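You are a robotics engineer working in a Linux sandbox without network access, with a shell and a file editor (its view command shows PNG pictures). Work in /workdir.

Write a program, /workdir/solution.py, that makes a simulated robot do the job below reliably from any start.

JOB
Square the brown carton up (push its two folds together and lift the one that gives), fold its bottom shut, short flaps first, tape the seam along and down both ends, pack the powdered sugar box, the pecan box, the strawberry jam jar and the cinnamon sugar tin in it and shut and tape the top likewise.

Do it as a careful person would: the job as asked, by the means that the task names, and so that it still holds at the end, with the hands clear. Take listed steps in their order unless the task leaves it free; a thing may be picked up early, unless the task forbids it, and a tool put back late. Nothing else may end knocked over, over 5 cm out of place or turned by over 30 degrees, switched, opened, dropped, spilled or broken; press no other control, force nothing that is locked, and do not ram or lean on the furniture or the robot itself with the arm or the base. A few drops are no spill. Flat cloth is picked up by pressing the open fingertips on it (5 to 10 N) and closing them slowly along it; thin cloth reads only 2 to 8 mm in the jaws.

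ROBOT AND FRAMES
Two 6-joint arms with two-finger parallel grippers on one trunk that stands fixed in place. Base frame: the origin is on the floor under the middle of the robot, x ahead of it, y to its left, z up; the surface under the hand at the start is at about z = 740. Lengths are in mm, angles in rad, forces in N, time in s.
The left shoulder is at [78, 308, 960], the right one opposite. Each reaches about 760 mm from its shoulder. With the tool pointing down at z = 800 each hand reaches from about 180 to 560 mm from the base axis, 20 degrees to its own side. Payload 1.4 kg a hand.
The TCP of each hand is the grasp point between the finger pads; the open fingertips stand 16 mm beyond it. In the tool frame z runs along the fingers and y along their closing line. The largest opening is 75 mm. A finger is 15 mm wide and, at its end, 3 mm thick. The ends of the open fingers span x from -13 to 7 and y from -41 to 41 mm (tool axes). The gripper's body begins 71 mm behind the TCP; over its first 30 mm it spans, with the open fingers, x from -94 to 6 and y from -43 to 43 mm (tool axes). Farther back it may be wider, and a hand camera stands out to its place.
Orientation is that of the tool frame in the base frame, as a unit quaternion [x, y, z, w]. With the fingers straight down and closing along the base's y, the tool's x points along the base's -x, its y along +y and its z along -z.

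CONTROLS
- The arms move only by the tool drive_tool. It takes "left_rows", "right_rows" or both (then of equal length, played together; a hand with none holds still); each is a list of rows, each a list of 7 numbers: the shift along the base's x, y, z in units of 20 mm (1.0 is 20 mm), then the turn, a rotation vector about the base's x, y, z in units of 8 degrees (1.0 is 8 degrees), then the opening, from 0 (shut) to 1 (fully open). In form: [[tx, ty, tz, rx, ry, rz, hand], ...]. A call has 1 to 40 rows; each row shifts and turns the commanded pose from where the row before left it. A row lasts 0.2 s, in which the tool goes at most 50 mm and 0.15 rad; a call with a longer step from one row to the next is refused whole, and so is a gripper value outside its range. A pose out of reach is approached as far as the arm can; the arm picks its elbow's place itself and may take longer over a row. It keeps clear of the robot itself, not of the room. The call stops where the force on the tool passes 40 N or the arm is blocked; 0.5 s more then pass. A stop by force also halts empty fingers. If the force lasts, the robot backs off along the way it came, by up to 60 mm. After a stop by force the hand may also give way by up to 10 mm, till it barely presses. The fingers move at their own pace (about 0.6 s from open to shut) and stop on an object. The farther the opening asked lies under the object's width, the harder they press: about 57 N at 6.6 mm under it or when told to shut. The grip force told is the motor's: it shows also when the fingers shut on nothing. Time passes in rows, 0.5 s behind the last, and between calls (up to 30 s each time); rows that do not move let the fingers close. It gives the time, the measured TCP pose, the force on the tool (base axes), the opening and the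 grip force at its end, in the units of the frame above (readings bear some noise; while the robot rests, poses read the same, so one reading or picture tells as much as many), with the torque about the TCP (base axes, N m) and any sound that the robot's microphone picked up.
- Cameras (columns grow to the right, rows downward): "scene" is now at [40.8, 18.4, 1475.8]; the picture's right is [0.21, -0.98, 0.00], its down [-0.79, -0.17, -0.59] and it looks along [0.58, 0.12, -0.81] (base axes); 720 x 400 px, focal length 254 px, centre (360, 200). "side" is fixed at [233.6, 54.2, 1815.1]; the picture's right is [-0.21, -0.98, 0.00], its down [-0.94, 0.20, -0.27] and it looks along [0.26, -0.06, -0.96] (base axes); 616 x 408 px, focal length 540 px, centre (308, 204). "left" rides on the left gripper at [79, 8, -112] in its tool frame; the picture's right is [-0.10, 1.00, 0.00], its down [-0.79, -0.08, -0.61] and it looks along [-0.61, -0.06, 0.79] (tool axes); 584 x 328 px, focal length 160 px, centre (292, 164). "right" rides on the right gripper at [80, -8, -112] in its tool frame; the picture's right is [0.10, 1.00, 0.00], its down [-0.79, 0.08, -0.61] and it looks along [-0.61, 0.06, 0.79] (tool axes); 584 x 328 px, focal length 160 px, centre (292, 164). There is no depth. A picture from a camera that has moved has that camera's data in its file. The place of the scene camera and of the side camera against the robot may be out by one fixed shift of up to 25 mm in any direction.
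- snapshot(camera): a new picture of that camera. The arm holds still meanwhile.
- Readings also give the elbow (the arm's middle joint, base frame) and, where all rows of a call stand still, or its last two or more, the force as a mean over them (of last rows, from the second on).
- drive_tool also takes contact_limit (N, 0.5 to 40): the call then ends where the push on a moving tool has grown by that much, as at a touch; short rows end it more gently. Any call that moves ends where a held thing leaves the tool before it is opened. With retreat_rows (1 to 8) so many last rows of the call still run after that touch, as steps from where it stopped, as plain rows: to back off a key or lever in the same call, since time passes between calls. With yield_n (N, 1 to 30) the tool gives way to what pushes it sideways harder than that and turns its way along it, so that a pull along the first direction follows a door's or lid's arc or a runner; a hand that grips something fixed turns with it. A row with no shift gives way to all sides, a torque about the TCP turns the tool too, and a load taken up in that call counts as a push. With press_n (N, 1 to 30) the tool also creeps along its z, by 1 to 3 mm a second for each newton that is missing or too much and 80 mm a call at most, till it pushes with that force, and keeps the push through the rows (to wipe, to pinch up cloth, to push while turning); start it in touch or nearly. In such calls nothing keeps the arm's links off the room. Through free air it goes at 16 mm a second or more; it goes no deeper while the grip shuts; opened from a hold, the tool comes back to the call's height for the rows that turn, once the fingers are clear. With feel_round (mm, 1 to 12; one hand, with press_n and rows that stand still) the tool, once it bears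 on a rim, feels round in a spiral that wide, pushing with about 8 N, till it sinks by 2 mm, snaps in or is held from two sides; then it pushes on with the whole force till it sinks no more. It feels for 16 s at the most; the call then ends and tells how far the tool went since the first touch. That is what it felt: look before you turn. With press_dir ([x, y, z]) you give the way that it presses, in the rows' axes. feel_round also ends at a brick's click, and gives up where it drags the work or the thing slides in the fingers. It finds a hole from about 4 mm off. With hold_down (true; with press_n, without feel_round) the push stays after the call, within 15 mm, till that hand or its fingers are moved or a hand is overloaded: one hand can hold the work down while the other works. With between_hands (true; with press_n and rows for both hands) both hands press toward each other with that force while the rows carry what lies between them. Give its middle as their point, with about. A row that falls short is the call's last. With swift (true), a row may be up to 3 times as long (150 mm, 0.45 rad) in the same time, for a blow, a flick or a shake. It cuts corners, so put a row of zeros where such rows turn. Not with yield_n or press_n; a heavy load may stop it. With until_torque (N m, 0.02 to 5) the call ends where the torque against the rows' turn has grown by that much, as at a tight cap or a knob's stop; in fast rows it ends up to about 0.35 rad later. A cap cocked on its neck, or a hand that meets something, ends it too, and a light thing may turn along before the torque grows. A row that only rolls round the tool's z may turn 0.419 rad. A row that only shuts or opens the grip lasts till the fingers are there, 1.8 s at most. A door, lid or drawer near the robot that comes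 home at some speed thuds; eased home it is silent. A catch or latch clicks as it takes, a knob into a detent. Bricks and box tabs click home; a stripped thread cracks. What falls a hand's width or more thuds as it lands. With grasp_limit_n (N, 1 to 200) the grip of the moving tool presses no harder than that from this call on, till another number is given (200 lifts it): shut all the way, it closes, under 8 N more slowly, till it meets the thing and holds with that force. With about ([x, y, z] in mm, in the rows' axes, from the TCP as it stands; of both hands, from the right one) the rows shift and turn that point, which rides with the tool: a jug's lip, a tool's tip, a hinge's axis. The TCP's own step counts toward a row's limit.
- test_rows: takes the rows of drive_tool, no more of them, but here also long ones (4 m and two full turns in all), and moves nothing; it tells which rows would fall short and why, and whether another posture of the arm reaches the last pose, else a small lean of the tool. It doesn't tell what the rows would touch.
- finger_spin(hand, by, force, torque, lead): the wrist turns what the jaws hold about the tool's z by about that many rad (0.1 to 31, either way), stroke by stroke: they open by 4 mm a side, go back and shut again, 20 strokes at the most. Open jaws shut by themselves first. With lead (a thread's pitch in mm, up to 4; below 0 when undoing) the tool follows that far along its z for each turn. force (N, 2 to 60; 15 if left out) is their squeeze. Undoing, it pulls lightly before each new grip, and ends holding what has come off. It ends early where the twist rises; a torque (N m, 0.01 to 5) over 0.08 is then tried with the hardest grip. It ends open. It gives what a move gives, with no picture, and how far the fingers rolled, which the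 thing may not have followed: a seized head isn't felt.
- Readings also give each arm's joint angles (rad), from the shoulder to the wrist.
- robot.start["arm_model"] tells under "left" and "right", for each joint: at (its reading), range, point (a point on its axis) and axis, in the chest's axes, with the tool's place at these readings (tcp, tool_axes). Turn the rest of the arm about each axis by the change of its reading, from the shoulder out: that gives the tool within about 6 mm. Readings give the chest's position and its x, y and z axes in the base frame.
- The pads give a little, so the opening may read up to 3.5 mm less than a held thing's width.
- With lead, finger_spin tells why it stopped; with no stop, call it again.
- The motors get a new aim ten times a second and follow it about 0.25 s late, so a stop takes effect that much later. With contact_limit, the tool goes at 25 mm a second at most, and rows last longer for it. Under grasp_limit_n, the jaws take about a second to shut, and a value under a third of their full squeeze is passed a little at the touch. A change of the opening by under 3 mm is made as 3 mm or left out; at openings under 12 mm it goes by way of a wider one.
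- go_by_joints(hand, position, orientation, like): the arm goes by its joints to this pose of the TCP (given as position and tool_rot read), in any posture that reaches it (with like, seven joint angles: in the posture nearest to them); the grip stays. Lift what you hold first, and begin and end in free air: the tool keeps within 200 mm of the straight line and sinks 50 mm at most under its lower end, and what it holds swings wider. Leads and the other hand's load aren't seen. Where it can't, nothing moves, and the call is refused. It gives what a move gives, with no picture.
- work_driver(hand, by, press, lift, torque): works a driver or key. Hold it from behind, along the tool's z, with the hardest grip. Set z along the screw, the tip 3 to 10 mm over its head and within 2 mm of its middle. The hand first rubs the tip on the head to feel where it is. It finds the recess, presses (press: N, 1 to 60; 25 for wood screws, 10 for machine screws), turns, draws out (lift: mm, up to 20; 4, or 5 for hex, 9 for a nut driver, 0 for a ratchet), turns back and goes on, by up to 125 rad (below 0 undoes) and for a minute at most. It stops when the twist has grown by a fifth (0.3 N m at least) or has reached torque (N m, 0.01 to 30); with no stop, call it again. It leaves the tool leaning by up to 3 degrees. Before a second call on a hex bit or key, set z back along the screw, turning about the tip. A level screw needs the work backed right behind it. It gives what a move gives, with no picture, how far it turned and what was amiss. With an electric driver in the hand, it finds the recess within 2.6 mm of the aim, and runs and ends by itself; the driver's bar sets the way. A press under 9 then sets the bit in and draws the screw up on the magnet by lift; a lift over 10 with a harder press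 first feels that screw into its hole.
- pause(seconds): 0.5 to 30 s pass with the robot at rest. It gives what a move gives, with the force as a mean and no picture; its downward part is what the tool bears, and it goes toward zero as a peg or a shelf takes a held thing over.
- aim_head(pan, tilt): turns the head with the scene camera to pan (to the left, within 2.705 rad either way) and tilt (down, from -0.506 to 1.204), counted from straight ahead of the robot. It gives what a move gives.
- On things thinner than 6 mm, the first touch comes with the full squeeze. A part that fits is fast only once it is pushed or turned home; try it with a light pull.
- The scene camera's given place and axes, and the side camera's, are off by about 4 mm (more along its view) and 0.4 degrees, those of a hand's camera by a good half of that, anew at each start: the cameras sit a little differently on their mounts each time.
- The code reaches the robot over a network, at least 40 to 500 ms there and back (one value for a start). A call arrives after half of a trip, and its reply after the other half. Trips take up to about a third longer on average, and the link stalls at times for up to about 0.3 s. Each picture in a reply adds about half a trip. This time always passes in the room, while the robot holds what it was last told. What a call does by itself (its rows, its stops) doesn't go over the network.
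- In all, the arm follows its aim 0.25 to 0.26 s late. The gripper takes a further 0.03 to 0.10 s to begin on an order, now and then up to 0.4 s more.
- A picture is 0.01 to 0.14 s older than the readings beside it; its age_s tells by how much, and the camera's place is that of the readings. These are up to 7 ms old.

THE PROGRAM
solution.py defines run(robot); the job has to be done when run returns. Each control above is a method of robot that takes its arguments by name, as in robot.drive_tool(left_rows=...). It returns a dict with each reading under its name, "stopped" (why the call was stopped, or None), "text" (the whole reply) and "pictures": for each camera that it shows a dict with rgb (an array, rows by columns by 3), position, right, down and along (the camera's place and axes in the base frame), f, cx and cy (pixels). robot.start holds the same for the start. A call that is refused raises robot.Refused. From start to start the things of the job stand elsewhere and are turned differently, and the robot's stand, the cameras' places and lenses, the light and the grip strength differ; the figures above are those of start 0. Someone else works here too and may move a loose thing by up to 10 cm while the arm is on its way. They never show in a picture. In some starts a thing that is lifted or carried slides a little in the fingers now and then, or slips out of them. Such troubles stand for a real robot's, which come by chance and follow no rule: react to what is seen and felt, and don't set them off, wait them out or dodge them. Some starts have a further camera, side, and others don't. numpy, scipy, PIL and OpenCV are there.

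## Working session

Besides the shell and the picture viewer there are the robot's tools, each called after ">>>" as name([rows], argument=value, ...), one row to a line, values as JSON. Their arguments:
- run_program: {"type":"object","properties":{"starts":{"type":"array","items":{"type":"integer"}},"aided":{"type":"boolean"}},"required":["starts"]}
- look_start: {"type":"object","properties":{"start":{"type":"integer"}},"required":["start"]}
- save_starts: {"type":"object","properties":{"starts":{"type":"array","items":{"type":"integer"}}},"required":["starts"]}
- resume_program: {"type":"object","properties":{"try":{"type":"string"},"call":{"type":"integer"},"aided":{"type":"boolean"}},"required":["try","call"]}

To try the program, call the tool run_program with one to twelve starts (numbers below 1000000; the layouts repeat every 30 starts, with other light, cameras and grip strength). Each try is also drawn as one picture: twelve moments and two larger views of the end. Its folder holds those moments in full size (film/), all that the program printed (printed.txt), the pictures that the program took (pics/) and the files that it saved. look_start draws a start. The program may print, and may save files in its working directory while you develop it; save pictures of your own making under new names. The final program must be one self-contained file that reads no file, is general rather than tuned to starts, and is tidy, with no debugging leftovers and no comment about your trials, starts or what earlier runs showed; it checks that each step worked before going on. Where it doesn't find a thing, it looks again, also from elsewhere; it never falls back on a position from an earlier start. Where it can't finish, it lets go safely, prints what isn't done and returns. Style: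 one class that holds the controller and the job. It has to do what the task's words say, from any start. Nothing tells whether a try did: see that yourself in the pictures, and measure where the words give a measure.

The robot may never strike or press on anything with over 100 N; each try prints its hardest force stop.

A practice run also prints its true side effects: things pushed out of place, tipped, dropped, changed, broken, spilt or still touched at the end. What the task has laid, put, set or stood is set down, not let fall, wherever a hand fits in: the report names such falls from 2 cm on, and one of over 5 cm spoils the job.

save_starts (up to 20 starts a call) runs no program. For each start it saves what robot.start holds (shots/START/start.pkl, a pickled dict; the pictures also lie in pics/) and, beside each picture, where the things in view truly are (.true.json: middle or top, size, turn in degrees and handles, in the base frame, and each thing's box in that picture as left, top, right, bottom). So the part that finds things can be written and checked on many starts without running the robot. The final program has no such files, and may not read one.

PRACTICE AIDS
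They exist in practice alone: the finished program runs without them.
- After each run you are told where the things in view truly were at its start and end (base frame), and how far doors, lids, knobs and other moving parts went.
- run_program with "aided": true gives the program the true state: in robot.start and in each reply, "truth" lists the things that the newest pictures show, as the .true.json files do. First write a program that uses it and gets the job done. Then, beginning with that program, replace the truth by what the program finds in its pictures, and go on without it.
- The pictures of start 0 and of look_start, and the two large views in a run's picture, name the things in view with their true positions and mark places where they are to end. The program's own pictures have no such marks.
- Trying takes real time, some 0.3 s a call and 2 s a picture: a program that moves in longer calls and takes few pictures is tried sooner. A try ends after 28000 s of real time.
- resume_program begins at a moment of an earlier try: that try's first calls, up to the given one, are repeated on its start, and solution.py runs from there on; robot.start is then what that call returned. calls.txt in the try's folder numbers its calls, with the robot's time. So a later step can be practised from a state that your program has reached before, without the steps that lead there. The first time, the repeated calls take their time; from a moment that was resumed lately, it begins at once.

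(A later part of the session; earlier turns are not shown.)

```bash
cd /workdir && cat src/c_see.py src/c_things.py
```

```text
    # ------------------------------------------------------------------ fitting shapes to pictures

    def picture(self, camera, cargo=True):
        """Takes a picture, with the camera's true pose and what the arms and their cargo hide."""
        shot = self.call('snapshot', camera=camera)['pictures'][camera]
        u, _, vt = np.linalg.svd(np.column_stack([shot['right'], shot['down'], shot['along']]))
        light = np.log(cv2.GaussianBlur(np.float32(shot['rgb']), (0, 0), .7) + DARK)
        view = Record(name=camera, place=vec(*shot['position']), axes=u @ vt, f=shot['f'], light=light,
                      centre=vec(shot['cx'], shot['cy']) - .5, fields={}, free=np.ones(light.shape[:2], np.float32),
                      arms=np.vstack([box_plates(*part) for hand in HANDS if hand != camera
                                      for part in self.arm_blocks(hand)]))
        if camera == 'scene':
            view.place, view.axes = view.place + self.scene_error[:3], turned(self.scene_error[3:]) @ view.axes
            view.pivot = view.place
            return view
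        (read, read_rot), (point, rot) = self.reading(camera), self.pose(camera)
        view.place, view.axes = point + rot @ read_rot.T @ (view.place - read), rot @ read_rot.T @ view.axes
        view.pivot, half = self.where(camera), self.width(camera) / 2
        finger = np.array([(7, -1, 18), (-13, 4, 18), (7, 4, 18), (7, 24, -62), (7, -1, -62), (-80, -1, -62)])
        finger = finger + (0, half, 0)
        body = [*product((6, -80), (-45, 45), (-64, -90)), (-11, -30, -150), (-11, 30, -150)]
        for corners in (finger, finger * (1, -1, 1), np.array(body), *self.arm[camera].outline * cargo):
            cv2.fillConvexPoly(view.free, cv2.convexHull(np.int32(self.project(view, point + corners @ rot.T))), 0)
        view.free = cv2.erode(view.free, np.ones((7, 7)))
        return view

    def arm_blocks(self, hand):
        places = self.forward(hand, self.joints(hand))[2]
        upper = block(places[1], frame(places[2] - places[1], vec(.01, 1, .02)), (-45, -45, 0), (45, 45, 300))
        return self.hand_blocks(hand, way(*self.pose(hand), grip=self.width(hand)), cargo=False) + [upper]

    @staticmethod
    def project(view, points):
        local = (points - view.place) @ view.axes
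        return local[..., :2] / np.maximum(local[..., 2:], 5) * view.f + view.centre

    @staticmethod
    def rays(view, pixels):
        return np.column_stack([(pixels - view.centre) / view.f, np.ones(len(pixels))]) @ view.axes.T

    @staticmethod
    def read(image, pixels):
        return map_coordinates(image, [pixels[..., 1], pixels[..., 0]], order=1, mode='nearest')

    @staticmethod
    def peek(view, image, pixels, layer=0):
        """The image's nearest pixels: rougher than `read`, and faster."""
        high, wide = view.free.shape
        columns, rows = (np.clip(pixels[..., k] + .5, 0, size - 1).astype(np.int32) for k, size in ((0, wide), (1, high)))
        return image.ravel()[(layer * high + rows) * wide + columns]

    def shows(self, view, points):
        """Which points are in the picture and not hidden by an arm."""
        pixels, depth = self.project(view, points), (points - view.place) @ view.axes[:, 2]
        return ((depth > 25) & (np.abs(pixels - view.centre) < view.centre - 3).all(1) & (self.peek(view, view.free, pixels) > 0)
                & (first_hit(view.arms, view.place, self.rays(view, pixels))[0] > depth))

    @staticmethod
    def edge_field(view, tint, blur):
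        """The sharp edges in a tint, one layer for each direction, the layers set one below the other."""
        if (tint, 0) not in view.fields:
            blends = np.float32([TINTS[name] for name in tint.split()])
            image, layers = cv2.transform(view.light, blends), []
            fine, broad = ([cv2.Sobel(soft, -1, *order) / 8 for order in ((1, 0), (0, 1))]
                           for soft in (image, cv2.GaussianBlur(image, (0, 0), 3)))
            y, x = np.mgrid[-4:5, -4:5]
            for a in np.arange(DIRECTIONS) * 180 / DIRECTIONS:
                line = np.exp(-((x * cos(a) + y * sin(a)) / .6) ** 2 - ((y * cos(a) - x * sin(a)) / 3.6) ** 2)
                slope = cv2.filter2D(cv2.addWeighted(fine[0], cos(a), fine[1], sin(a), 0), -1, line / line.sum())
                sharp = np.abs(slope) - np.abs(cv2.addWeighted(broad[0], cos(a), broad[1], sin(a), 0)) * 1.2
                layers.append(reduce(np.maximum, cv2.split(sharp), 0) ** 2)
            layers = np.array(layers)
            layers /= cv2.dilate(layers.max(0), np.ones((3, 3))) + FAINT ** 2
            if tint == BROWN:
                layers *= cv2.dilate(cv2.erode(np.clip(image[..., 1] * 14 - .8, 0, 1), np.ones((3, 3))), np.ones((7, 7)))
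            view.fields[tint, 0] = layers.reshape(-1, layers.shape[2])
        if (tint, blur) not in view.fields:
            soft = cv2.GaussianBlur(view.fields[tint, 0], (0, 0), blur).reshape(DIRECTIONS, *view.free.shape)
            soft = np.minimum(1, (soft - soft.mean(0)) * (.9 + 1.6 * blur))
            soft[:, [0, -1]] = soft[:, :, [0, -1]] = 0
            view.fields[tint, blur] = soft.reshape(-1, soft.shape[2])
        return view.fields[tint, blur]

    def contours(self, view, plates, hidden=True):
        """Points on the plates' rims that should show as edges, a few pixels apart."""
        nearest = max(40, np.linalg.norm(plates[:, 0] - view.place, axis=1).min())
        apart = min(3.5 if view.name == 'scene' else 7, np.abs(plates[:, 1:3]).max() * view.f / nearest / 4)
        spacing, marks = max(4, .8 * apart * nearest / view.f), []
        for k, plate in enumerate(plates):
            if plate[3, 0]:
                marks += [(k, 1, cos(a), sin(a), 0, -sin(a), cos(a)) for a in range(0, 360, 6)]
            for side, sign in () if plate[3, 0] else product((1, 2), (1, -1)):
                count = max(1, round(2 * np.linalg.norm(plate[side]) / spacing))
                marks += [(k, 1, u, sign, 0, 1, 0) if side == 1 else (k, 1, sign, u, 0, 0, 1)
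                          for u in (2 * np.arange(count) + 1) / count - 1]
        marks = np.array(marks)
        index, mix = marks[:, 0].astype(int), marks[:, 1:4]
        points, run = (np.einsum('nk,nkd->nd', part, plates[index, :3]) for part in (mix, marks[:, 4:]))
        pixels, depth = self.project(view, points), (points - view.place) @ view.axes[:, 2]
        tangent = self.project(view, points + run / np.linalg.norm(run, axis=1)[:, None]) - pixels
        stretch = np.linalg.norm(tangent, axis=1)
        normal = tangent[:, ::-1] * (1, -1) / (stretch[:, None] + 1e-9)
        aside = np.maximum(1.2, 2.5 * view.f / np.maximum(depth, 25))[:, None] * normal
        (far_a, hit_a), (far_b, hit_b) = (first_hit(plates, view.place, self.rays(view, pixels + sign * aside))
                                          for sign in (1, -1))
        facing = np.cross(plates[:, 1], plates[:, 2])
        facing /= np.linalg.norm(facing, axis=1)[:, None]
        rim = (far_a > 1e5) != (far_b > 1e5)
        jump = np.abs(((plates[hit_a, 0] - plates[hit_b, 0]) * facing[hit_a]).sum(1))
        crease = (np.abs((facing[hit_a] * facing[hit_b]).sum(1)) < .8) & (far_a + far_b > 2 * depth - 1)
        real = (np.maximum(far_a, far_b) > 1e5) | crease | ((jump > 6) & (np.abs(far_a - far_b) > 9 + .01 * depth))
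        real |= plates[index, 3, 1] > 0
        real &= first_hit(plates * vec(1, .99, .99, 1)[:, None], view.place, self.rays(view, pixels))[0] > depth - 3
        real &= (stretch * depth > .25 * view.f) & (self.shows(view, points) if hidden else True)
        kept = np.flatnonzero(real)[np.argsort(~rim[real], kind='stable')]
        kept = kept[np.unique(np.floor(pixels[kept] / apart) @ (1, 1e5), return_index=True)[1]]
        normal = (normal * np.where(far_a > far_b, 1, -1)[:, None])[kept]
        return Record(index=index[kept], mix=mix[kept], points=points[kept], pixels=pixels[kept], normal=normal,
                      rim=rim[kept], layer=np.int32(np.round(np.arctan2(*normal.T[::-1]) / np.pi * DIRECTIONS)) % DIRECTIONS)

    def match(self, view, tint, blur, pixels, layer):
        """How well each point lies on an edge that runs its way, up to 1."""
        return self.peek(view, self.edge_field(view, tint, blur), pixels, layer)

    def fit(self, view, build, start, doubt, tint):
        """Moves the parameters of a shape, within their covariance, till its edges lie on the picture's.

        Tells the parameters and their new covariance, how many points should show, the share of
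        these that do, and a score to compare fits by.
        """
        root, count, random = np.linalg.cholesky(doubt), len(start), np.random.default_rng(0)

        def linear(change):
            marks = self.contours(view, build(start + root @ change))
            nudged = [self.project(view, np.einsum('nk,nkd->nd', marks.mix,
                                                   build(start + root @ (change + step))[marks.index, :3]))
                      for step in np.eye(count) / 20]
            return marks, (np.array(nudged) - marks.pixels) * 20

        def search(base, crowd, blurs):
            """Breeds the changes that match best, from blurred edges to sharp ones; the best comes first."""
            for blur in blurs:
                mixes = random.integers(50, size=(3, 500))
                pixels = marks.pixels + np.tensordot(crowd - base, slopes, 1)
                worth = self.match(view, tint, blur, pixels, marks.layer).sum(1) * .4 - (crowd ** 2).sum(1) / 2
                best = crowd[np.argsort(-worth)[:50]]
                crowd = np.vstack([best, best[mixes[0]] + .45 * (best[mixes[1]] - best[mixes[2]])])
            return crowd

        change = np.zeros(count)
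        marks, slopes = linear(change)
        if len(marks.index) < 8:
            return Record(values=start, doubt=doubt, points=0, share=0., score=0.)
        _, sway, modes = np.linalg.svd((slopes * marks.normal).sum(2).T / math.sqrt(len(marks.index)), full_matrices=False)
        modes = modes[:max(1, (sway > .4).sum())]
        crowd = random.normal(size=(1200, len(modes))) * random.uniform(.4, 1.5, (1200, 1)) @ modes
        if sway[0] > 6 and view.name in HANDS:
            crowd = search(change, np.vstack([crowd, -crowd]), (8, 8, 4, 4))
            change = crowd[0]
            marks, slopes = linear(change)
        change = search(change, crowd, (4, 4, 2, 2, 2, 1, 1) if sway[0] > 3 else (2, 2, 1, 1, 1))[0]
        for reach in (2.5, 1.7, 1.2):
            marks, slopes = linear(change)
            across, offsets = (slopes * marks.normal).sum(2).T, np.arange(-6, 6.1, .5)
            probes = marks.pixels[:, None] + offsets[:, None] * marks.normal[:, None]
            probes[..., 1] += marks.layer[:, None] * len(view.free)
            profile = self.read(self.edge_field(view, tint, 0), probes)
            base = change
            for _ in range(3):
                miss = offsets - (across @ (change - base))[:, None]
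                pull = profile * np.exp(-(miss / reach) ** 2 / 2)
                support = pull.sum(1)
                weight = (.8 if view.name == 'scene' else .25) * support / (support + 1)
                knowledge = across.T @ (across * weight[:, None]) + np.eye(count)
                error = (pull * miss).sum(1) / (support + 1e-9)
                change = change + np.linalg.solve(knowledge, 1.4 * across.T @ (weight * error) - change)
        found = (profile * np.exp(-(miss / 2) ** 2 / 2)).max(1)
        return Record(values=start + root @ change, doubt=root @ np.linalg.inv(knowledge) @ root.T, points=len(found),
                      share=found.sum() / max(1, len(found)), score=(found - .45).sum() - change @ change / 2)

    def scan(self, view, build, tint, middle, reach, heading, period):
        """The best few (x, y, yaw) near a place where a shape's outline stands out in its tint."""
        scale = view.f / max(60, (middle - view.place) @ view.axes[:, 2])
        radius = np.linalg.norm(self.contours(view, build(vec(*middle[:2], 0)), False).points - middle, axis=1).max()
        step = np.clip(radius / 16, 1.4 / scale, 4.5 / scale)
        turns = heading + period * np.linspace(-.5, .5, 1 + int(period * radius / step / 80), endpoint=False)
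        shifts = np.array(list(product(np.arange(-reach, reach + 1, step), repeat=2))) @ np.eye(2, 3)
        image, scores = view.light @ np.float32(TINTS[tint]), []
        for yaw in turns:
            marks = self.contours(view, build(vec(*middle[:2], yaw)), False)
            rim = np.flatnonzero(marks.rim)[::1 + marks.rim.sum() // 50]
            pixels, aside = self.project(view, marks.points[rim] + shifts[:, None]), marks.normal[rim] * step * scale
            contrast = self.peek(view, image, pixels - aside) - self.peek(view, image, pixels + aside)
            scores.append((np.tanh(contrast / .1) * self.peek(view, view.free, pixels)).mean(1))
        scores, found = np.array(scores), []
        for _ in range(3):
            turn, k = np.unravel_index(scores.argmax(), scores.shape)
            found.append(Record(values=vec(*(middle + shifts[k])[:2], turns[turn]), score=scores.max()))
            near = np.abs(wrap(turns - turns[turn], period or 360)) < 20
            scores[np.ix_(near, np.linalg.norm(shifts - shifts[k], axis=1) < 30)] = -1
        return found

    def link(self, view, count):
        """How so many values of a shape and a camera's pose follow from these values and all the errors."""
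        link = np.eye(count + 6, count + 30)
        if view.name in HANDS:
            own = 6 + 6 * HANDS.index(view.name)
            places, axes = self.forward(view.name, self.joints(view.name))[2:]
            link[count:, count:] = np.eye(6, 30, 12 + own)
            link[count:, count + own:count + own + 6] = np.hstack([np.radians(np.cross(axes, view.pivot - places)), axes]).T
        return link

    def measure(self, views, build, start, spread, tint):
        """Fits a shape to several pictures, and learns from them how far off the cameras and hands are.

        A Kalman filter's state holds the shape's values, the scene camera's error, each arm's joint
        offsets and each hand's passing error. Where a fit is poor, that arm's offsets are doubted anew.
        """
        def fit_within(doubt):
            prior = link @ doubt @ link.T + np.eye(n + 6) * 1e-6
            fit = self.fit(view, lambda v: shifted(build(v[:n]), view.pivot, -v[n:]), link @ state, prior, tint)
            return changed(fit, prior=prior, whole=doubt, good=fit.share > .5 and fit.points > 14)

        n, hands = len(start), [view.name for view in views if view.name in HANDS]
        state, fits = np.concatenate([start, np.zeros(30)]), {}
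        doubt = block_diag(np.diag(np.square(spread)), self.doubt * bool(hands), np.diag(np.tile(HAND_DOUBT, 2) ** 2))
        for view in views:
            link, anew = self.link(view, n), np.zeros(n + 30)
            anew[n + 6:n + 18] = np.square(JOINT_DOUBT * 2) * np.repeat([view.name == hand for hand in HANDS], 6)
< truncated lines 231-260 >
...=values[2], shear=values[3] if values[3] > 8 else FLAT,
                       flaps=dict(zip(SIDES, values[7:11])))

    @staticmethod
    def carton_plates(carton, values):
        """The carton's faces for (x, y, yaw, shear, rise, two tilts, four flaps, the four at the other end)."""
        axes, shear = rot_z(values[2]), values[3]
        if carton.hinge:
            middle = vec(*values[:2], TABLE + carton.hinge - 51.5)
        else:
            middle, axes = vec(*values[:2], TABLE) + axes @ vec(70 * cos(shear), 0, CARD + 70 * sin(shear)), axes @ rot_x(90)
        upper, lower = dict(zip(SIDES, values[7:11])), dict(zip(SIDES, values[11:]))
        plates = tube_plates(middle, axes, shear, upper, lower, carton.shear == FLAT)
        return shifted(plates, middle, vec(0, 0, *values[4:7], 0))

    @staticmethod
    def carton_spread(carton, shift, loose):
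        """How far each of the carton's values may be off; a loose carton may hang askew in a hand."""
        flat = carton.shear == FLAT
        flaps = [.5 if flat or carton.taped else 4 if carton.hinge else 2] * 4
        under = [.5 if flat or carton.under['near'] > 45 else 2.5] * 4
        return vec(shift, shift, shift / 2.5, 0.3 if flat else 3, *vec(1, .4, .4) * (6 if loose else 1), *flaps, *under)

    def track(self, view, carton, shift, loose=False):
        """Fits the carton to one picture; tells the fit, with the carton that it gives."""
        fit = self.fit(view, lambda values: self.carton_plates(carton, values), self.carton_values(carton),
                       np.diag(self.carton_spread(carton, shift, loose) ** 2), BROWN)
        fit.carton = self.carton_from(carton, fit.values)
        return fit

    def swing_flaps(self, view, carton, names):
        """The carton with each of these flaps at the angle where it best matches the picture."""
        def worth(option):
            marks = self.contours(view, self.carton_plates(option, self.carton_values(option)))
            return (self.match(view, BROWN, 1, marks.pixels, marks.layer) - .25).sum()

        for name in names:
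            now = carton.flaps[name]
            options = [changed(carton, flaps={**carton.flaps, name: angle})
                       for angle in (now, *range(-6, 125 if name in HANDS else 95, 6))]
            carton = max(options, key=lambda option: worth(option) - min(1.5, abs(option.flaps[name] - now) / 10))
        return carton

    def find_carton(self, view, shapes, middle, reach):
        """The best fit of any of these shapes, turned any way, within reach of a place."""
        rough = []
        for shape in shapes:
            rest = self.carton_values(shape)[3:]
            stand_out = self.scan(view, lambda v: self.carton_plates(shape, vec(*v, *rest)), 'card', middle, reach, -90, 180)
            grid = product(*(at + vec(-80, 0, 80) for at in middle[:2]), (-135, -90, -45, 0))
            for (x, y, yaw), shift in [(place.values, 8) for place in stand_out] + [(place, 40) for place in grid]:
                rough.append(self.track(view, changed(shape, foot=vec(x, y, TABLE), yaw=yaw), shift))
        rough.sort(key=lambda fit: (.4 - fit.share) * fit.points)
        return max((self.track(view, fit.carton, 8) for fit in rough[:4]), key=lambda fit: fit.score)

    def other_shapes(self):
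        """How else the carton may lie or stand at this point of the job."""
        def shape(hinge, flaps, under):
            return changed(self.carton, hinge=hinge, shear=88, flaps=flaps, under=under, taped=flaps is SHUT)

        if any(thing.done for thing in self.things):
            return []
        if not self.sealed:
            return [shape(0, STRAIGHT, STRAIGHT), shape(HINGE_INVERTED, STRAIGHT, STRAIGHT)]
        return [shape(0, STRAIGHT, SHUT), shape(HINGE_UPRIGHT, STRAIGHT, SHUT), shape(HINGE_INVERTED, SHUT, STRAIGHT)]

    def look(self, *hands, flaps=(), shears=(), anyhow=False, loose=False):
        """Measures the carton, and these hands against it.

        It may have other angles at these flaps, have one of these shears, or lie anyhow.
        """
        cameras = ['scene', *(hand for hand in hands if hand != self.gun.held)]
        views, old = [self.picture(camera) for camera in cameras], self.carton
        fit = max((self.track(views[0], changed(old, shear=shear), shift, loose)
                   for shear, shift in product((old.shear, *shears), (8, 30))), key=lambda fit: fit.score)
        if flaps:
            fit = self.track(views[0], self.swing_flaps(views[0], fit.carton, flaps), 8, loose)
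        if anyhow and fit.share < .6:
            other = self.find_carton(views[0], [fit.carton, *self.other_shapes()], old.foot, 140)
            fit = other if other.share > .5 and other.score > fit.score + 3 else fit
        if fit.share < .42 and fit.points > 40:
            raise Trouble('the carton does not show as it should')
        carton = fit.carton
        values, _ = self.measure(views, lambda values: self.carton_plates(carton, values),
                                 self.carton_values(carton), self.carton_spread(carton, 4, loose), BROWN)
        self.carton, self.views = self.carton_from(carton, values), dict(zip(cameras, views))
        if self.gun.held in hands:
            self.sight_roller(views[0])

    def look_at_flaps(self, **how):
        """Looks at the standing carton with no hand on it: long flaps that stay down are held by tape."""
        self.look(flaps=('near', 'far'), **how)
        flaps = self.carton.flaps
        taped = min(flaps['near'], flaps['far']) > 72
        self.carton = changed(self.carton, taped=taped, flaps=dict(SHUT) if taped else flaps)

    def carried(self, w, old):
        """A waypoint that was meant for the carton as it was thought to stand before."""
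        turn = rot_z(self.carton.yaw - old.yaw)
        return changed(w, point=self.carton.foot + turn @ (w.point - old.foot), rot=turn @ w.rot)

    def line_up(self, **ways):
        """Takes hands to waypoints close to the carton, and puts them right by what the cameras show."""
        for hand, w in ways.items():
            if np.linalg.norm(self.aim(hand).point - w.point) > 45:
                self.travel(hand, w)
        for _ in range(3):
            old = self.carton
            self.go(10, **ways)
            self.settle(*ways)
            self.look(*ways)
            if np.linalg.norm(self.carton.foot - old.foot) > 30 or abs(self.carton.yaw - old.yaw) > 12:
                raise Trouble('the carton is not where it was')
            ways = {hand: self.carried(w, old) for hand, w in ways.items()}
            miss = max(np.linalg.norm(self.aim(hand).point - w.point) for hand, w in ways.items())
            if miss < 9:
                break
        if miss > 3:
            self.go(10, **ways)

    def tape_shows(self, camera, xs=(), end=0):
        """Whether tape shows on the seam at these places along it, and at three down an end wall."""
        view, top = self.views[camera], self.carton.hinge + 6
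        points = np.array([self.at(x, 0, top) for x in xs]
                          + [self.at(104 * end, 0, top - down) for down in (11, 26, 42) if end])
        red = view.light @ np.float32(TINTS['red'])
        on, beside = ([self.read(red, self.project(view, points + self.along(0, y, 0))) for y in ys]
                      for ys in ((-15, -9, 9, 15), (-48, -40, 40, 48)))
        return (np.median(on, 0) - np.median(beside, 0) > .04) & self.shows(view, points)

    # ------------------------------------------------------------------ seeing the other things

    def thing_plates(self, thing, foot, yaw):
        """What shows of a thing in its tint."""
        if thing is self.gun:
            return placed(GUN_RED, foot, rot_z(yaw))
        if thing.disc:
            return disc_plates(foot + UP * thing.size[2], thing.disc, True)
        return box_plates(*self.thing_block(changed(thing, foot=foot, yaw=yaw)))

    def find(self, view, thing, middle, reach):
        """Looks for a thing within reach of a place in one picture, and notes where it is if it shows."""
        def build(values):
            return self.thing_plates(thing, vec(*values[:2], middle[2] + sum(values[3:])), values[2])

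        best = Record(score=0)
        for place in self.scan(view, build, thing.tint, middle, reach, thing.yaw, thing.period):
            fit = self.fit(view, build, vec(*place.values, 0), np.diag(np.square((5, 5, 4, 2.5))), thing.tint)
            fit.score = place.score * fit.share * (fit.points > 10)
            best = max(best, fit, key=lambda option: option.score)
        self.seen = best
        if best.score > .2:
            thing.foot = vec(*best.values[:2], middle[2])
            thing.yaw += wrap(best.values[2] - thing.yaw, thing.period) if thing.period else 0
        return best.score > .2

    def look_at(self, thing, hand):
        """Measures a thing and the hand against it; tells how far it is from where it was thought to be."""
        def build(values):
            foot = vec(*values[:2], thing.foot[2])
            plates = self.thing_plates(thing, foot, values[2])
            return np.vstack([plates, can_plates(foot, thing.size[0] / 2, thing.size[2] - .3)]) if thing.disc else plates

        self.settle(hand)
        view, old = self.picture(hand), vec(*thing.foot[:2], thing.yaw)
        tint = thing.tint if thing is self.gun else ANY_COLOUR
        near, far = (self.fit(view, lambda v: shifted(build(v[:3]), view.pivot, v[3:]), vec(*old, *np.zeros(6)),
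                              np.diag(vec(shift, shift, 5, *HAND_DOUBT * 1.3) ** 2), tint) for shift in (6, 30))
        start = far.values[:3] if far.score > near.score + 4 else old
        values, fits = self.measure([view], build, start, (6, 6, 4), tint)
        if not fits[hand].good:
            raise Trouble(f'the {thing.name} is not where it was')
        thing.foot, thing.yaw = vec(*values[:2], thing.foot[2]), values[2] * bool(thing.period)
        return math.dist(values[:2], old[:2])

    def gun_in_hand(self, hold):
        """The gun's origin and axes, for a pose of the right tool in the gun's own frame."""
        point, rot = self.pose('right')
        return point - rot @ hold.rot.T @ hold.point, rot @ hold.rot.T

    def check_hold(self):
        """Measures how the gun lies in the fingers; tells by how many degrees it has turned in them."""
        def slid(move):
            return way(TAPING_HOLD.point + move[:3], turned(move[3:]) @ TAPING_HOLD.rot)

        hold = self.gun.hold
        start = vec(*(hold.point - TAPING_HOLD.point), *turn_of(hold.rot @ TAPING_HOLD.rot.T)) * (1, 0, 0, 0, 1, 0)
        fit = self.fit(self.picture('right', cargo=False), lambda move: placed(GUN_RED, *self.gun_in_hand(slid(move))),
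                       start, np.diag(np.square((6, 2, 3, 1.5, 4, 1.5))), 'red')
        if fit.share > .5:
            self.gun.hold = slid(fit.values)
        return np.linalg.norm(turn_of(self.gun.hold.rot @ TAPING_HOLD.rot.T))

    def sight_roller(self, view):
        """Puts the right hand's place right by where the scene camera shows the gun, across its line of sight."""
        origin, axes = self.gun_in_hand(self.gun.hold)
        middle, roller = origin + axes @ vec(30, 0, 29), origin + axes @ ROLLER
        fit = self.fit(view, lambda move: shifted(placed(GUN_RED, origin, axes), middle, move),
                       np.zeros(6), np.diag(np.square((5, 5, 5, 2, 2, 2))), 'red')
        if fit.share > .5:
            miss = middle + fit.values[:3] + turned(fit.values[3:]) @ (roller - middle) - roller
            sight = unit(roller - view.place)
            self.arm['right'].bias = self.arm['right'].bias + miss - sight * (miss @ sight)

    def find_edge(self, view):
        """The table's near edge: the last place, going out, that is much darker than its top."""
        points = np.array([[(x, y, TABLE) for y in range(-500, 301, 20)] for x in range(120, 460, 4)])
        red = np.quantile(self.read(view.light[..., 0], self.project(view, points)), .65, axis=1)
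        return points[np.flatnonzero(red < red[-12:].mean() - .3).max(initial=0), 0, 0] + 4

    def find_things(self, view, reach=150):
        """Finds the tray and the things still to be packed, and tells which of these show."""
        tray = self.tray
        self.find(view, tray, *((vec(480, 130, TABLE), 280) if tray.foot is None else (tray.foot, reach)))
        return [thing for thing in self.things if tray.foot is not None and not thing.done and not thing.held
                and self.find(view, thing, tray.foot + UP * 4 if thing.foot is None else thing.foot, reach)]

    def face_work(self, turn=GLANCES[0]):
        if np.abs(vec(*self.reply['head pan, tilt']) - turn).max() > .03:
            self.call('aim_head', pan=turn[0], tilt=turn[1])

    def glances(self):
        """Pictures of the table with the head turned the usual way, then other ways."""
        for turn in GLANCES:
            self.face_work(turn)
            yield self.picture('scene')

    def find_again(self):
        """Looks for the carton, however it may lie now, and for the tape gun."""
        self.face_work(GLANCES[(self.lost - 1) % 3])
        if self.carton.hinge:
            self.look_at_flaps(anyhow=True)
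        else:
            self.look(shears=(FLAT, 20, 35, 50, 65, 78, 88), anyhow=True)
        gun = self.gun
        if not gun.held and not self.find(self.picture('right'), gun, gun.foot, 160):
            self.find(self.views['scene'], gun, gun.foot, 200)
        if gun.rest and not gun.held and (math.dist(gun.foot, gun.rest[0]) > 70 or abs(gun.yaw - gun.rest[1]) > 20):
            gun.rest = None
        self.face_work()
        self.lost = 0

    def survey(self):
        """Finds the table's edge, the flat carton, the tray with the things, and the tape gun."""
        flat = Record(foot=ZERO, yaw=-90, shear=FLAT, hinge=0, flaps=STRAIGHT, under=STRAIGHT, taped=False)
        for hand in HANDS:
            self.step(hand, UP * max(0, 970 - self.where(hand)[2]))
        self.go(40, by_joints=True, left=self.aside('left'), right=way(vec(400, -540, 960), tool(-20, 15, 160)))
        for view in self.glances():
            self.edge = self.edge or self.find_edge(view)
            fit = self.find_carton(view, [flat], vec(470, -230, TABLE), 240)
            self.carton = fit.carton if fit.share > .5 else self.carton
            self.find_things(view)
            if not self.find(view, self.gun, vec(490, -540, TABLE), 220):
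                self.find(self.picture('right'), self.gun, vec(490, -540, TABLE), 200)
            missing = [thing.name for thing in (self.tray, *self.things, self.gun) if thing.foot is None]
            if self.carton and not missing:
                self.face_work()
                return self.choose_spot()
        raise Trouble('nothing shows of the ' + ', '.join(missing or ['carton']))
```

```bash
cd /workdir && cat src/d_open.py src/e_flaps.py
```

```text
    # ------------------------------------------------------------------ the carton's frame

    def at(self, x, y, z):
        """A point of the carton's frame, z above the table."""
        return self.carton.foot + rot_z(self.carton.yaw) @ vec(x, y, z)

    def along(self, x, y, z):
        return rot_z(self.carton.yaw) @ vec(x, y, z)

    def tool(self, heading, tilt, camera):
        """A tool's axes, with headings counted from the carton's X."""
        return rot_z(self.carton.yaw) @ tool(heading, tilt, camera)

    def astray(self, shift, turn):
        """Whether the carton is farther than this off the work spot."""
        return np.linalg.norm(self.carton.foot - self.spot.foot) > shift or abs(self.carton.yaw - self.spot.yaw) > turn

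    def carton_blocks(self):
        carton, axes = self.carton, rot_z(self.carton.yaw)
        if carton.hinge:
            top = carton.hinge + 6 + FLAP * max(0, *map(cos, carton.flaps.values()))
            return [block(carton.foot, axes, (-104, -74, 0), (104, 74, top))]
        side, deep = axes @ rot_y(-carton.shear), 4 + 30 * sin(carton.shear)
        return [block(self.at(-102, 0, 4), side, (0, -127, -deep), (WIDTH, 127, 4)),
                block(self.at(102, 0, 4), side, (0, -127, -4), (WIDTH, 127, deep)),
                block(self.at(-102, 0, 4) + side[:, 0] * WIDTH, axes, (0, -127, -deep), (LENGTH, 127, 4))]

    # ------------------------------------------------------------------ squaring up

    def choose_backstop(self):
        """The left fingertips on the table at the left fold, their edge as high as its crease."""
        blocks = self.room(carton=False)[1:] + [
            block(self.carton.foot, rot_z(self.carton.yaw), (-88, -127, 0), (100, 127, 150)),
            block(ZERO, LEVEL, (0, -900, 600), (1200, 900, TABLE - 10))]
        options = ((None, [way(self.at(x, 0, 0), self.tool(heading, tilt, heading + side), TIP, 0,
                               self.along(push, 0, -5)) for x, push in ((-120, 0), (-104, 18))])
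                   for tilt, (heading, side) in product(
                       (44, 38, 50), ((20, -90), (35, -90), (5, -90), (50, -90), (-10, 90), (-25, 90))))
        return self.choose('left', options, blocks, enough=14)

    def on_fold(self, start, shear, force):
        """Carries the right fold from a waypoint on it to this shear; the hand rights itself on the way."""
        rise = self.along(cos(shear) - cos(start.shear), 0, sin(shear) - sin(start.shear)) * 140
        righting = np.cross(start.rot[:, 2], self.tool(100, start.lean, 0)[:, 2])
        turn = unit(righting) * math.degrees(math.asin(np.linalg.norm(righting)))
        return moved(start, rise, rot=turned(turn * np.interp(shear, (65, 115), (0, 1))) @ start.rot,
                     force=self.along(force[0], 0, force[1]))

    def choose_pusher(self, wider=0):
        """The right fingers at the right fold: one on the table, the other as high as the crease."""
        shear = self.carton.shear

        def ways(tilt, heading, lean):
            grip = 8.6 / sin(tilt) - 6 + wider
            start = way(self.at(102 + 140 * cos(shear), 0, 3 + 140 * sin(shear)),
                        self.tool(heading, tilt, heading + 90), (4, grip / 2 + 1.5, 16), grip)
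            start = moved(start, shear=shear, lean=lean)
            return [moved(start, self.along(20, 0, 0)), self.on_fold(start, shear + 8, (-22, 0)),
                    self.on_fold(start, 65, (-7, -3)), self.on_fold(start, 100, (-3, -10)),
                    self.on_fold(start, 135, (-2, -10))]

        options = ((option, ways(*option)) for option in product((30, 24, 36), (170, 150, 130, 115), (6, 16, 26)))
        return self.choose('right', options, self.room(carton=False)[1:], enough=12)

    def flap_pinch(self, middle, axes, slant, x, back=0., dip=5., grip=0.):
        """The left fingers on the upper near flap of a tube with this middle and these axes."""
        rot = rot_z(slant) @ rot_y(dip) @ frame(vec(1, 0, 0), vec(0, 1, 0))
        return way(middle + axes @ (vec(x, -113, 72) - rot[:, 2] * back), axes @ rot, grip=grip)

    def choose_pinch(self):
        """The left hand's grasp of the lying tube, slanted enough for the lower finger to pass the side flap."""
        middle, axes = self.at(12, 0, 74), rot_z(self.carton.yaw)
        upright = self.spot.foot + UP * 127, rot_z(self.spot.yaw) @ rot_x(-90)
        options = (((slant, x, dip), [self.flap_pinch(middle, axes, slant, x, 85, dip + 3, 60),
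                                      self.flap_pinch(middle, axes, slant, x, 0, dip),
                                      self.flap_pinch(*upright, slant, x, 0, 0)])
                   for dip, (x, slant) in product((5, 14, 20), ((-35, 30), (-35, 37), (-15, 25), (-50, 37))))
        return self.choose('left', options, self.room(carton=False)[1:], enough=10)

    def outline(self):
        return np.array([self.at(x, y, 5) for x in range(-100, 241, 34) for y in range(-127, 128, 42)])

    def rate_place(self, floor):
        """How well the flat carton can be opened, bent over and stood up where it lies."""
        leaning = np.array([self.at(-104 - z, y, z) for z in (10, 30, 50) for y in range(-127, 128, 32)])
        others = self.room(carton=False)[1:]
        worth = min(self.gaps(self.outline(), others).min() + 4, self.gaps(leaning, others).min() - 8,
                    min(self.at(-120, 0, 0)[0], self.at(272, 0, 0)[0]) - self.edge - 10,
                    self.carton.foot[0] - max(self.edge + 70, 375), 34 - abs(self.carton.yaw + 86))
        for rating in (lambda: self.choose_backstop()[0], lambda: self.choose_pusher()[0], lambda: self.best_push()[0] + 6):
            if worth > floor:
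                worth = min(worth, rating())
        return worth

    def as_if(self, shift, turn, question, *arguments):
        """Answers a question about the carton as if it were shifted and turned."""
        home = self.carton
        self.carton = changed(home, foot=home.foot + shift, yaw=home.yaw + turn)
        answer = question(*arguments)
        self.carton = home
        return answer

    def slide_path(self, shift, turn):
        """The stops (shift, turn) of a slide that keeps the carton off other things, and its rate."""
        others, best = self.room(carton=False)[1:], (-1e9, None)
        now = min(10, self.gaps(self.outline(), others).min())
        for via in (shift / 2, shift * vec(1, 0, 0), shift * vec(0, 1, 0)):
            for early in (turn / 2, 0, turn):
                stops = np.array([(0, 0, 0, 0), (*via, early), (*shift, turn)])
                places = np.vstack([np.linspace(a, b, 5)[1:] for a, b in zip(stops, stops[1:])])
                outlines = np.vstack([self.as_if(p[:3], p[3], self.outline) for p in places])
                worth = self.gaps(outlines, others).min() - now + 15
                if worth > best[0]:
                    best = (worth, [(via, early), (shift, turn)])
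                if worth >= 14:
                    return best
        return best

    def choose_press(self, hand, x, path):
        """Fingertips over the flat carton, on it, and on it at each stop of a slide."""
        spots = [self.as_if(*stop, self.at, x, -25, 6) for stop in [(ZERO, 0), *path]]
        heading = -45 if hand == 'left' else 10
        options = ((None, [way(p, tool(heading, tilt, heading + 180), TIP, 0)
                           for p in (spots[0] + UP * 40, *spots)]) for tilt in range(0, 49, 8))
        return self.choose(hand, options, self.room(carton=False)[1:], enough=12)

    def better_place(self):
        """The shortest slide of the flat carton that leaves room and reach for both hands."""
        yaw, best = self.carton.yaw, (min(14, self.rate_place(-1e9)), None)
        turns = {0, *(wrap(goal - yaw) for goal in (-100, -88) if abs(goal - yaw) > 10)}
        moves = [(2.5 + math.hypot(x, y) / 50 + abs(turn) / 12, vec(x, y, 0), turn)
                 for x, y, turn in product(range(-125, 51, 25), range(-150, 126, 25), turns)]
        for cost, shift, turn in sorted(moves, key=lambda move: move[0]):
            if 14 - cost <= best[0]:
                break
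            worth = min(14, self.as_if(shift, turn, self.rate_place, best[0] + cost))
            if worth - cost > best[0]:
                clear, path = self.slide_path(shift, turn)
                if min(worth, clear) - cost > best[0] and (not turn or self.choose_press('left', -55, path)[0] >= 8):
                    best = (min(worth, clear) - cost, path)
        return best[1]

    def slide_flat(self, path):
        """Slides the flat carton, under the fingertips, through stops (shift, turn)."""
        both = self.choose_press('left', -55, path)[0] >= 8
        plans = {hand: self.choose_press(hand, x, path)[2]
                 for hand, x in ({'left': -55, 'right': 150} if both else {'right': 60}).items()}
        old, press, ways = self.carton, -4.5 * UP, {}
        self.line_up(**{hand: plan[0] for hand, plan in plans.items()})
        for hand, plan in plans.items():
            stops = [self.carried(w, old) for w in plan[1:]]
            ways[hand] = [stops[0], way(force=press)]
            for a, b in zip(stops, stops[1:]):
                slide = b.point - a.point
                ways[hand] += [way(force=press + 3.5 * slide / max(10, np.linalg.norm(slide))), b]
            ways[hand].append(way(force=press))
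        self.go(8, **ways)
        self.carton = changed(self.carton, foot=self.carton.foot + path[-1][0], yaw=self.carton.yaw + path[-1][1])
        self.let_go(**{hand: UP * 50 for hand in plans})
        self.park(*plans)
        self.look()

    def skim(self, **moves):
        """Feels for the table with these hands (waypoint, shift), then skims over it by the shifts."""
        self.go(6, **{hand: [moved(w, -3 * UP, force=ZERO), way(force=-2.5 * UP)] for hand, (w, _) in moves.items()})
        level = {hand: moved(w, UP * (self.where(hand) - w.point)[2], force=ZERO) for hand, (w, _) in moves.items()}
        self.go(5, **{hand: [moved(w, UP * 2), moved(w, UP * 2 + moves[hand][1]),
                             moved(w, moves[hand][1], force=-4 * UP)] for hand, w in level.items()})

    def push_folds(self, push, wider):
        """Pushes the two folds together, lifts the right one as it gives, and bends the tube over."""
        stop, pusher, old = moved(self.choose_backstop()[2][0], force=ZERO), self.choose_pusher(wider)[2][0], self.carton
        for up in (55, 22):
            self.line_up(left=moved(stop, UP * up), right=moved(pusher, UP * up))
            stop, pusher, old = self.carried(stop, old), self.carried(pusher, old), self.carton
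        if pusher.shear < 12:
            self.skim(left=(stop, self.along(20, 0, 0)), right=(pusher, self.along(-26, 0, 0)))
        else:
            self.skim(left=(stop, self.along(18, 0, 0)))
            self.go(5, right=[moved(pusher, UP * 4), moved(pusher, self.along(-24, 0, 4))])

        def carry(*stages):
            """Takes the fold through (shear, push, press); tells how much it lags behind the last."""
            self.go(6, left=[way(force=self.along(.7 * push, 0, -5)) for _, push, _ in stages],
                    right=[self.on_fold(start, max(shear, start.shear), (-push, -press))
                           for shear, push, press in stages])
            return (self.where('right') - self.aim('right').point) @ self.along(1, 0, 0)

        start = moved(pusher, self.along(-22, 0, 0))
        carry((0, 10 if pusher.shear < 12 else 5, 1))
        start = moved(start, self.where('right') - start.point)
        if start.shear < 12 and (carry((10, 10, 0), (10, push, 0), (10, push, 0)) < -30
                                 or carry((17, 15, 0), (25, 12, 1), (45, 8.5, 2)) > 10):
            carry((3, 7, 0))
        elif carry((60, 7, 3), (75, 6, 4), (90, 4.5, 6), (92, 3.5, 11)) > 22:
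            carry((40, 0, 0))
        else:
            return self.bend_over(start, stop)
        self.let_go(left=self.along(-20, 0, 50), right=self.along(40, 0, 45))

    def bend_over(self, start, stop):
        """Presses the upright tube's corner far past square, so that it springs back to square."""
        start = moved(start, self.along(1, 0, 0) * ((self.where('right') - self.aim('right').point)
                                                    @ self.along(.5, 0, 0)))
        self.go(15, left=[way(force=ZERO), moved(stop, self.along(-10, 0, 70)),
                          moved(stop, self.along(-130, 0, 150))])
        self.go(7, right=[self.on_fold(start, shear, (push, -10))
                          for shear, push in ((105, -3), (120, -2), (130, -1.5), (137, -1.5))])
        self.go(7, right=[self.on_fold(start, shear, (-1, -3)) for shear in (128, 115, 100)])
        self.let_go(right=self.along(15, 0, 50))

    def square_up(self):
        """Slides the flat carton to where both hands can work on it, and opens it to a square tube."""
        for _ in range(3):
            path = self.carton.shear < 12 and self.better_place()
            if not path:
                break
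            self.slide_flat(path)
        self.push_folds(*((19, 0), (26, 0), (26, -4), (26, 4))[self.attempt % 4])
        self.park(*HANDS)
        self.carton.shear = 88
        self.look(shears=(FLAT, 20, 35, 50, 65, 78), anyhow=True)

    def pinch_flap(self):
        self.go(rows=4, left=way(grip=0), squeeze=200)
        if not .8 < self.width('left') < 7:
            raise Trouble('the left fingers have missed the flap')

    def best_push(self):
        """How well the left hand can take the tube after a push away from the robot, and that push."""
        def rating():
            far_end = np.array([self.at(x, y, 5) for x in (-104, 0, 104) for y in (0, 60, 127)])
            return min(12, self.gaps(far_end, self.room(carton=False)[1:]).min(), self.choose_pinch()[0])

        best = (-1e9, 0)
        for by in (0, 35, 60, 90, 120):
            if best[0] < 12 - by / 20:
                best = max(best, (self.as_if(self.along(0, by, 0), 0, rating) - by / 20, by))
        return best

    def push_tube(self):
        """Pushes the lying tube away from the robot, if the left arm has no room to take it there."""
        by = self.best_push()[1]
        if by:
            x, z = 70 * cos(self.carton.shear), 140 * sin(self.carton.shear) - 8
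            stops = (-165, z + 55), (-165, z), (by - 143, z), (by - 160, z), (by - 160, z + 55)
            options = ((None, [way(self.at(x, *stop), self.tool(-90, tilt, -90), TIP, OPEN) for stop in stops])
                       for tilt in (0, 8, -8, 16))
            old, ways = self.carton, self.choose('right', options, self.room(carton=False)[1:], enough=12)[2]
            self.line_up(right=ways[0])
            self.go(7, right=[self.carried(w, old) for w in ways[1:]])
            self.carton = changed(self.carton, foot=self.at(0, by, 0))
            self.park('right')
            self.look()

    def stand_up(self):
        """Takes the lying carton by its upper near flap and stands it on the work spot, near end up."""
        def lying():
            return self.at(140 * cos(self.carton.shear), 0, 74), rot_z(self.carton.yaw)

        self.find_things(self.picture('scene'), 40)
        self.choose_spot()
        self.push_tube()
        hinge, (slant, x, dip) = HINGE_UPRIGHT if self.sealed else HINGE_INVERTED, self.choose_pinch()[1]
        self.line_up(left=self.flap_pinch(*lying(), slant, x, 85, dip + 3, 60))
        self.go(8, left=self.flap_pinch(*lying(), slant, x, 0, dip, 60))
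        self.pinch_flap()
        middle, turn, tail, path = lying()[0], wrap(self.spot.yaw - self.carton.yaw), hinge - 51.5, []
        for u in np.linspace(0, 1, 7):
            tilted = rot_z(self.carton.yaw + turn * u) @ rot_x(-90 * u)
            place = middle + (self.spot.foot - middle) * u
            place[2] = TABLE + tail * sin(90 * u) + 74 * cos(90 * u) + 25
            path.append(self.flap_pinch(place, tilted, slant, x, 0, dip * (1 - u)))
        self.go(12, left=path)
        self.go(5, left=self.flap_pinch(self.spot.foot + UP * (tail + 5), tilted, slant, x, 0, 0))
        self.carton = changed(self.carton, foot=self.spot.foot, yaw=self.spot.yaw, shear=85, hinge=hinge)
        self.look(loose=True, anyhow=True)
        if not self.carton.hinge:
            raise Trouble('the carton does not stand')
        if self.astray(10, 4):
            held = self.aim('left')
            goal = self.as_if(self.spot.foot - self.carton.foot, self.spot.yaw - self.carton.yaw,
                              self.carried, held, self.carton)
            self.go(5, left=[moved(held, UP * 22), moved(goal, UP * 22), goal])
            self.carton = changed(self.carton, foot=self.spot.foot, yaw=self.spot.yaw)
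            self.look(loose=True)
        for _ in range(2):
            if self.carton.shear < 85:
                self.pull_square()
                self.look(loose=True)
        self.go(rows=4, left=way(grip=50))
        self.step('left', self.along(-50, 0, 60))
        self.park('left')
        self.look(anyhow=True)

    def pull_square(self):
        """While the left hand holds the far flap, the right one draws the near right corner past square."""
        top, x = self.carton.hinge + FLAP, 100 - 45 * cos(self.carton.shear)
        stops = [(x - 28, -38, top + 30), (x - 28, -38, top - 22), (132, -42, top - 22), (75, -40, top - 22),
                 (70, -38, top + 30)]
        options = ((None, [way(self.at(*stop), self.tool(heading, tilt, camera), TIP, 0) for stop in stops])
                   for tilt, heading, camera in product((15, 25, 35), (60, 90), (-60, -90, -120)))
        above, *ways = self.choose('right', options, self.hand_blocks('left'), enough=12)[2]
        self.travel('right', above)
        self.go(6, right=ways)
        self.park('right')

    # ------------------------------------------------------------------ folding the flaps

    def on_short_flap(self, side, angle, grip=OPEN, out=0., push=1.):
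        """The right hand astride a short flap's crease, its inner finger bearing on the flap.

        While the flap is steep the finger's sloping back cams its edge over, so that the push is
        mostly downward and the light carton stays put.
        """
        inward = vec(-side, 0, 0)
        up_flap, off_flap = (inward * sin(angle) + UP * cos(angle),
                             UP * sin(angle) - inward * cos(angle))
        if angle < 45:
            tip = up_flap * FLAP - unit(inward + UP) * 18
        else:
            tip = up_flap * np.interp(angle, (45, 90), (FLAP - 18, 56))
        tip = vec(side * LENGTH / 2, -30, self.carton.hinge) + tip + off_flap * 3.5 + UP * out
        lean = np.interp(angle, (58, 112), (36, 0))
        rot = rot_y(-side * lean) @ tool(90, np.interp(angle, (45, 130), (14 - 7 * side, 3)), -90)
        slant = np.interp(angle, (0, 55, 90), (16, 20, 0))
        force = (inward * sin(slant) - UP * cos(slant)) * push * np.interp(
            angle, (0, 20, 45, 70, 100, 160), (3.3, 4, 6.5, 7.5, 4, 1.5))
        return way(self.at(*tip), rot_z(self.carton.yaw) @ rot, (-3, side * (grip / 2 + 1.5), 16), grip,
                   self.along(*force))

    def fold_short(self, side):
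        """Folds a short flap far into the carton, so that it springs back to level."""
        name = 'right' if side > 0 else 'left'
        self.line_up(right=self.on_short_flap(side, 0, out=35, push=0))
        self.go(6, right=self.on_short_flap(side, 0, push=0))
        for part in ((12, 25), (35, 45, 60), (75, 95)):
            self.go(5, right=[self.on_short_flap(side, angle) for angle in part])
        if side * (self.where('right') - self.aim('right').point) @ self.along(1, 0, 0) > 18:
            self.let_go(right=UP * 70)
        else:
            farthest = (160, 26) if self.carton.hinge == HINGE_INVERTED else (152, 33)
            self.go(4, right=[self.on_short_flap(side, *stop) for stop in ((120, 56), (140, 44), farthest)])
            self.go(6, right=[self.on_short_flap(side, 140, 42), self.on_short_flap(side, 117, 54, push=0)])
            self.go(12, right=[self.on_short_flap(side, 80, 54, 35, 0), self.on_short_flap(side, 45, 54, 55, 0)])
            self.carton.flaps[name] = 92
        self.look('right', flaps=[name])
        if self.carton.flaps[name] > 62:
            self.folded.append(side)

    def open_shorts(self):
        """The sides of the short flaps that are still up; first the one whose push squares the carton."""
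        return sorted({-1, 1} - {*self.folded}, key=lambda side: side * (90.5 - self.carton.shear))

    def fold_next_short(self):
        self.return_gun()
        self.centre_open()
        self.fold_short(self.open_shorts()[0])

    def on_long_flap(self, side, angle, back=0., lift=0., grip=0., press=0.):
        """The left fingers round the left end of a long flap that is folded by this angle."""
        fold = rot_x(side * angle)
        point = vec(-88 - back, side * WIDTH / 2, self.carton.hinge + 4 + lift) + fold @ vec(0, 0, 50)
        rot = rot_z(self.carton.yaw) @ rot_y(back / 8 * sin(angle)) @ fold @ tool(0, 82, 180)
        return way(self.at(*point), rot, grip=grip, force=-press * UP)

    def presser(self, y, up, press=0., grip=0., x=77.):
        """The right hand's farther fingertip on the right end of the long flaps."""
        rot = self.tool(100, 16, 195) if x < 100 else self.tool(75, 38, 215)
        side = np.sign(rot[:, 1] @ self.along(0, 1, 0))
        return way(self.at(x, y, self.carton.hinge + 6 + up), rot, (-3, side * grip / 2, 16), grip, -press * UP)

    def keeper(self, up, press=0., back=0.):
        """The left fingertips on both long flaps, astride the seam."""
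        return way(self.at(-60 - back, 0, self.carton.hinge + 6 + up), self.tool(0, 49, 180), (7, 0, 16), 30,
                   -press * UP)

    def roll_long(self, side, press):
        """Pinches a long flap and rolls it over as far as the lower finger lets it."""
        name = 'far' if side > 0 else 'near'
        self.line_up(left=self.on_long_flap(side, self.carton.flaps[name], 60, grip=44))
        start = self.carton.flaps[name]
        self.go(10, left=self.on_long_flap(side, start, grip=44))
        self.pinch_flap()
        self.go(10, left=[self.on_long_flap(side, a, press=press) for a in np.linspace(start, 74, 7)])
        self.carton.flaps[name] = 74

    def leave_long(self, side):
        self.go(rows=4, left=self.on_long_flap(side, 72, 0, 3, 16))
        self.go(10, left=self.on_long_flap(side, 72, 55, 3, 16))

    def fold_longs(self):
        """Folds both long flaps, the right hand holding each in turn, and leaves the left one on both."""
        self.roll_long(1, 4.5)
        self.look(loose=True)
        self.travel('right', self.presser(10, 55, x=125))
        self.go(10, right=[self.presser(20, 38), self.presser(20, 14), self.presser(20, 14, 5)])
        self.leave_long(1)
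        self.go(5, right=self.presser(20, 0, 11))
        self.carton.flaps['far'] = 88
        self.roll_long(-1, 4)
        self.go(6, right=[self.presser(26, 39, 4), *(self.presser(26, 39, 4, grip) for grip in (14, 28, 42))], rows=2)
        self.go(6, right=self.presser(21, 14, 10, 42))
        self.leave_long(-1)
        self.go(5, right=self.presser(21, 0, 16, 42))
        self.carton.flaps.update(near=88, far=88)
        self.go(12, left=[self.on_long_flap(-1, 72, 75, 40, 16), self.keeper(45, back=30), self.keeper(22)])
        self.look('left')
        self.go(5, left=self.keeper(0))
        self.go(rows=5, left=self.keeper(0, 9), right=self.presser(21, 0, 0, 42))
        self.go(12, right=[self.presser(21, 30, 0, 42), self.presser(0, 55, 0, 42, 125)])

    def shut_flaps(self):
        """Folds the long flaps, and tacks them with tape while the left hand keeps them down."""
        self.return_gun()
        self.centre_open()
        self.fold_longs()
        self.roll_seam(20)
        self.let_go(left=self.along(-60, 0, 60))
        self.look_at_flaps()
        if not self.carton.taped:
            raise Trouble('the long flaps have sprung open')
```

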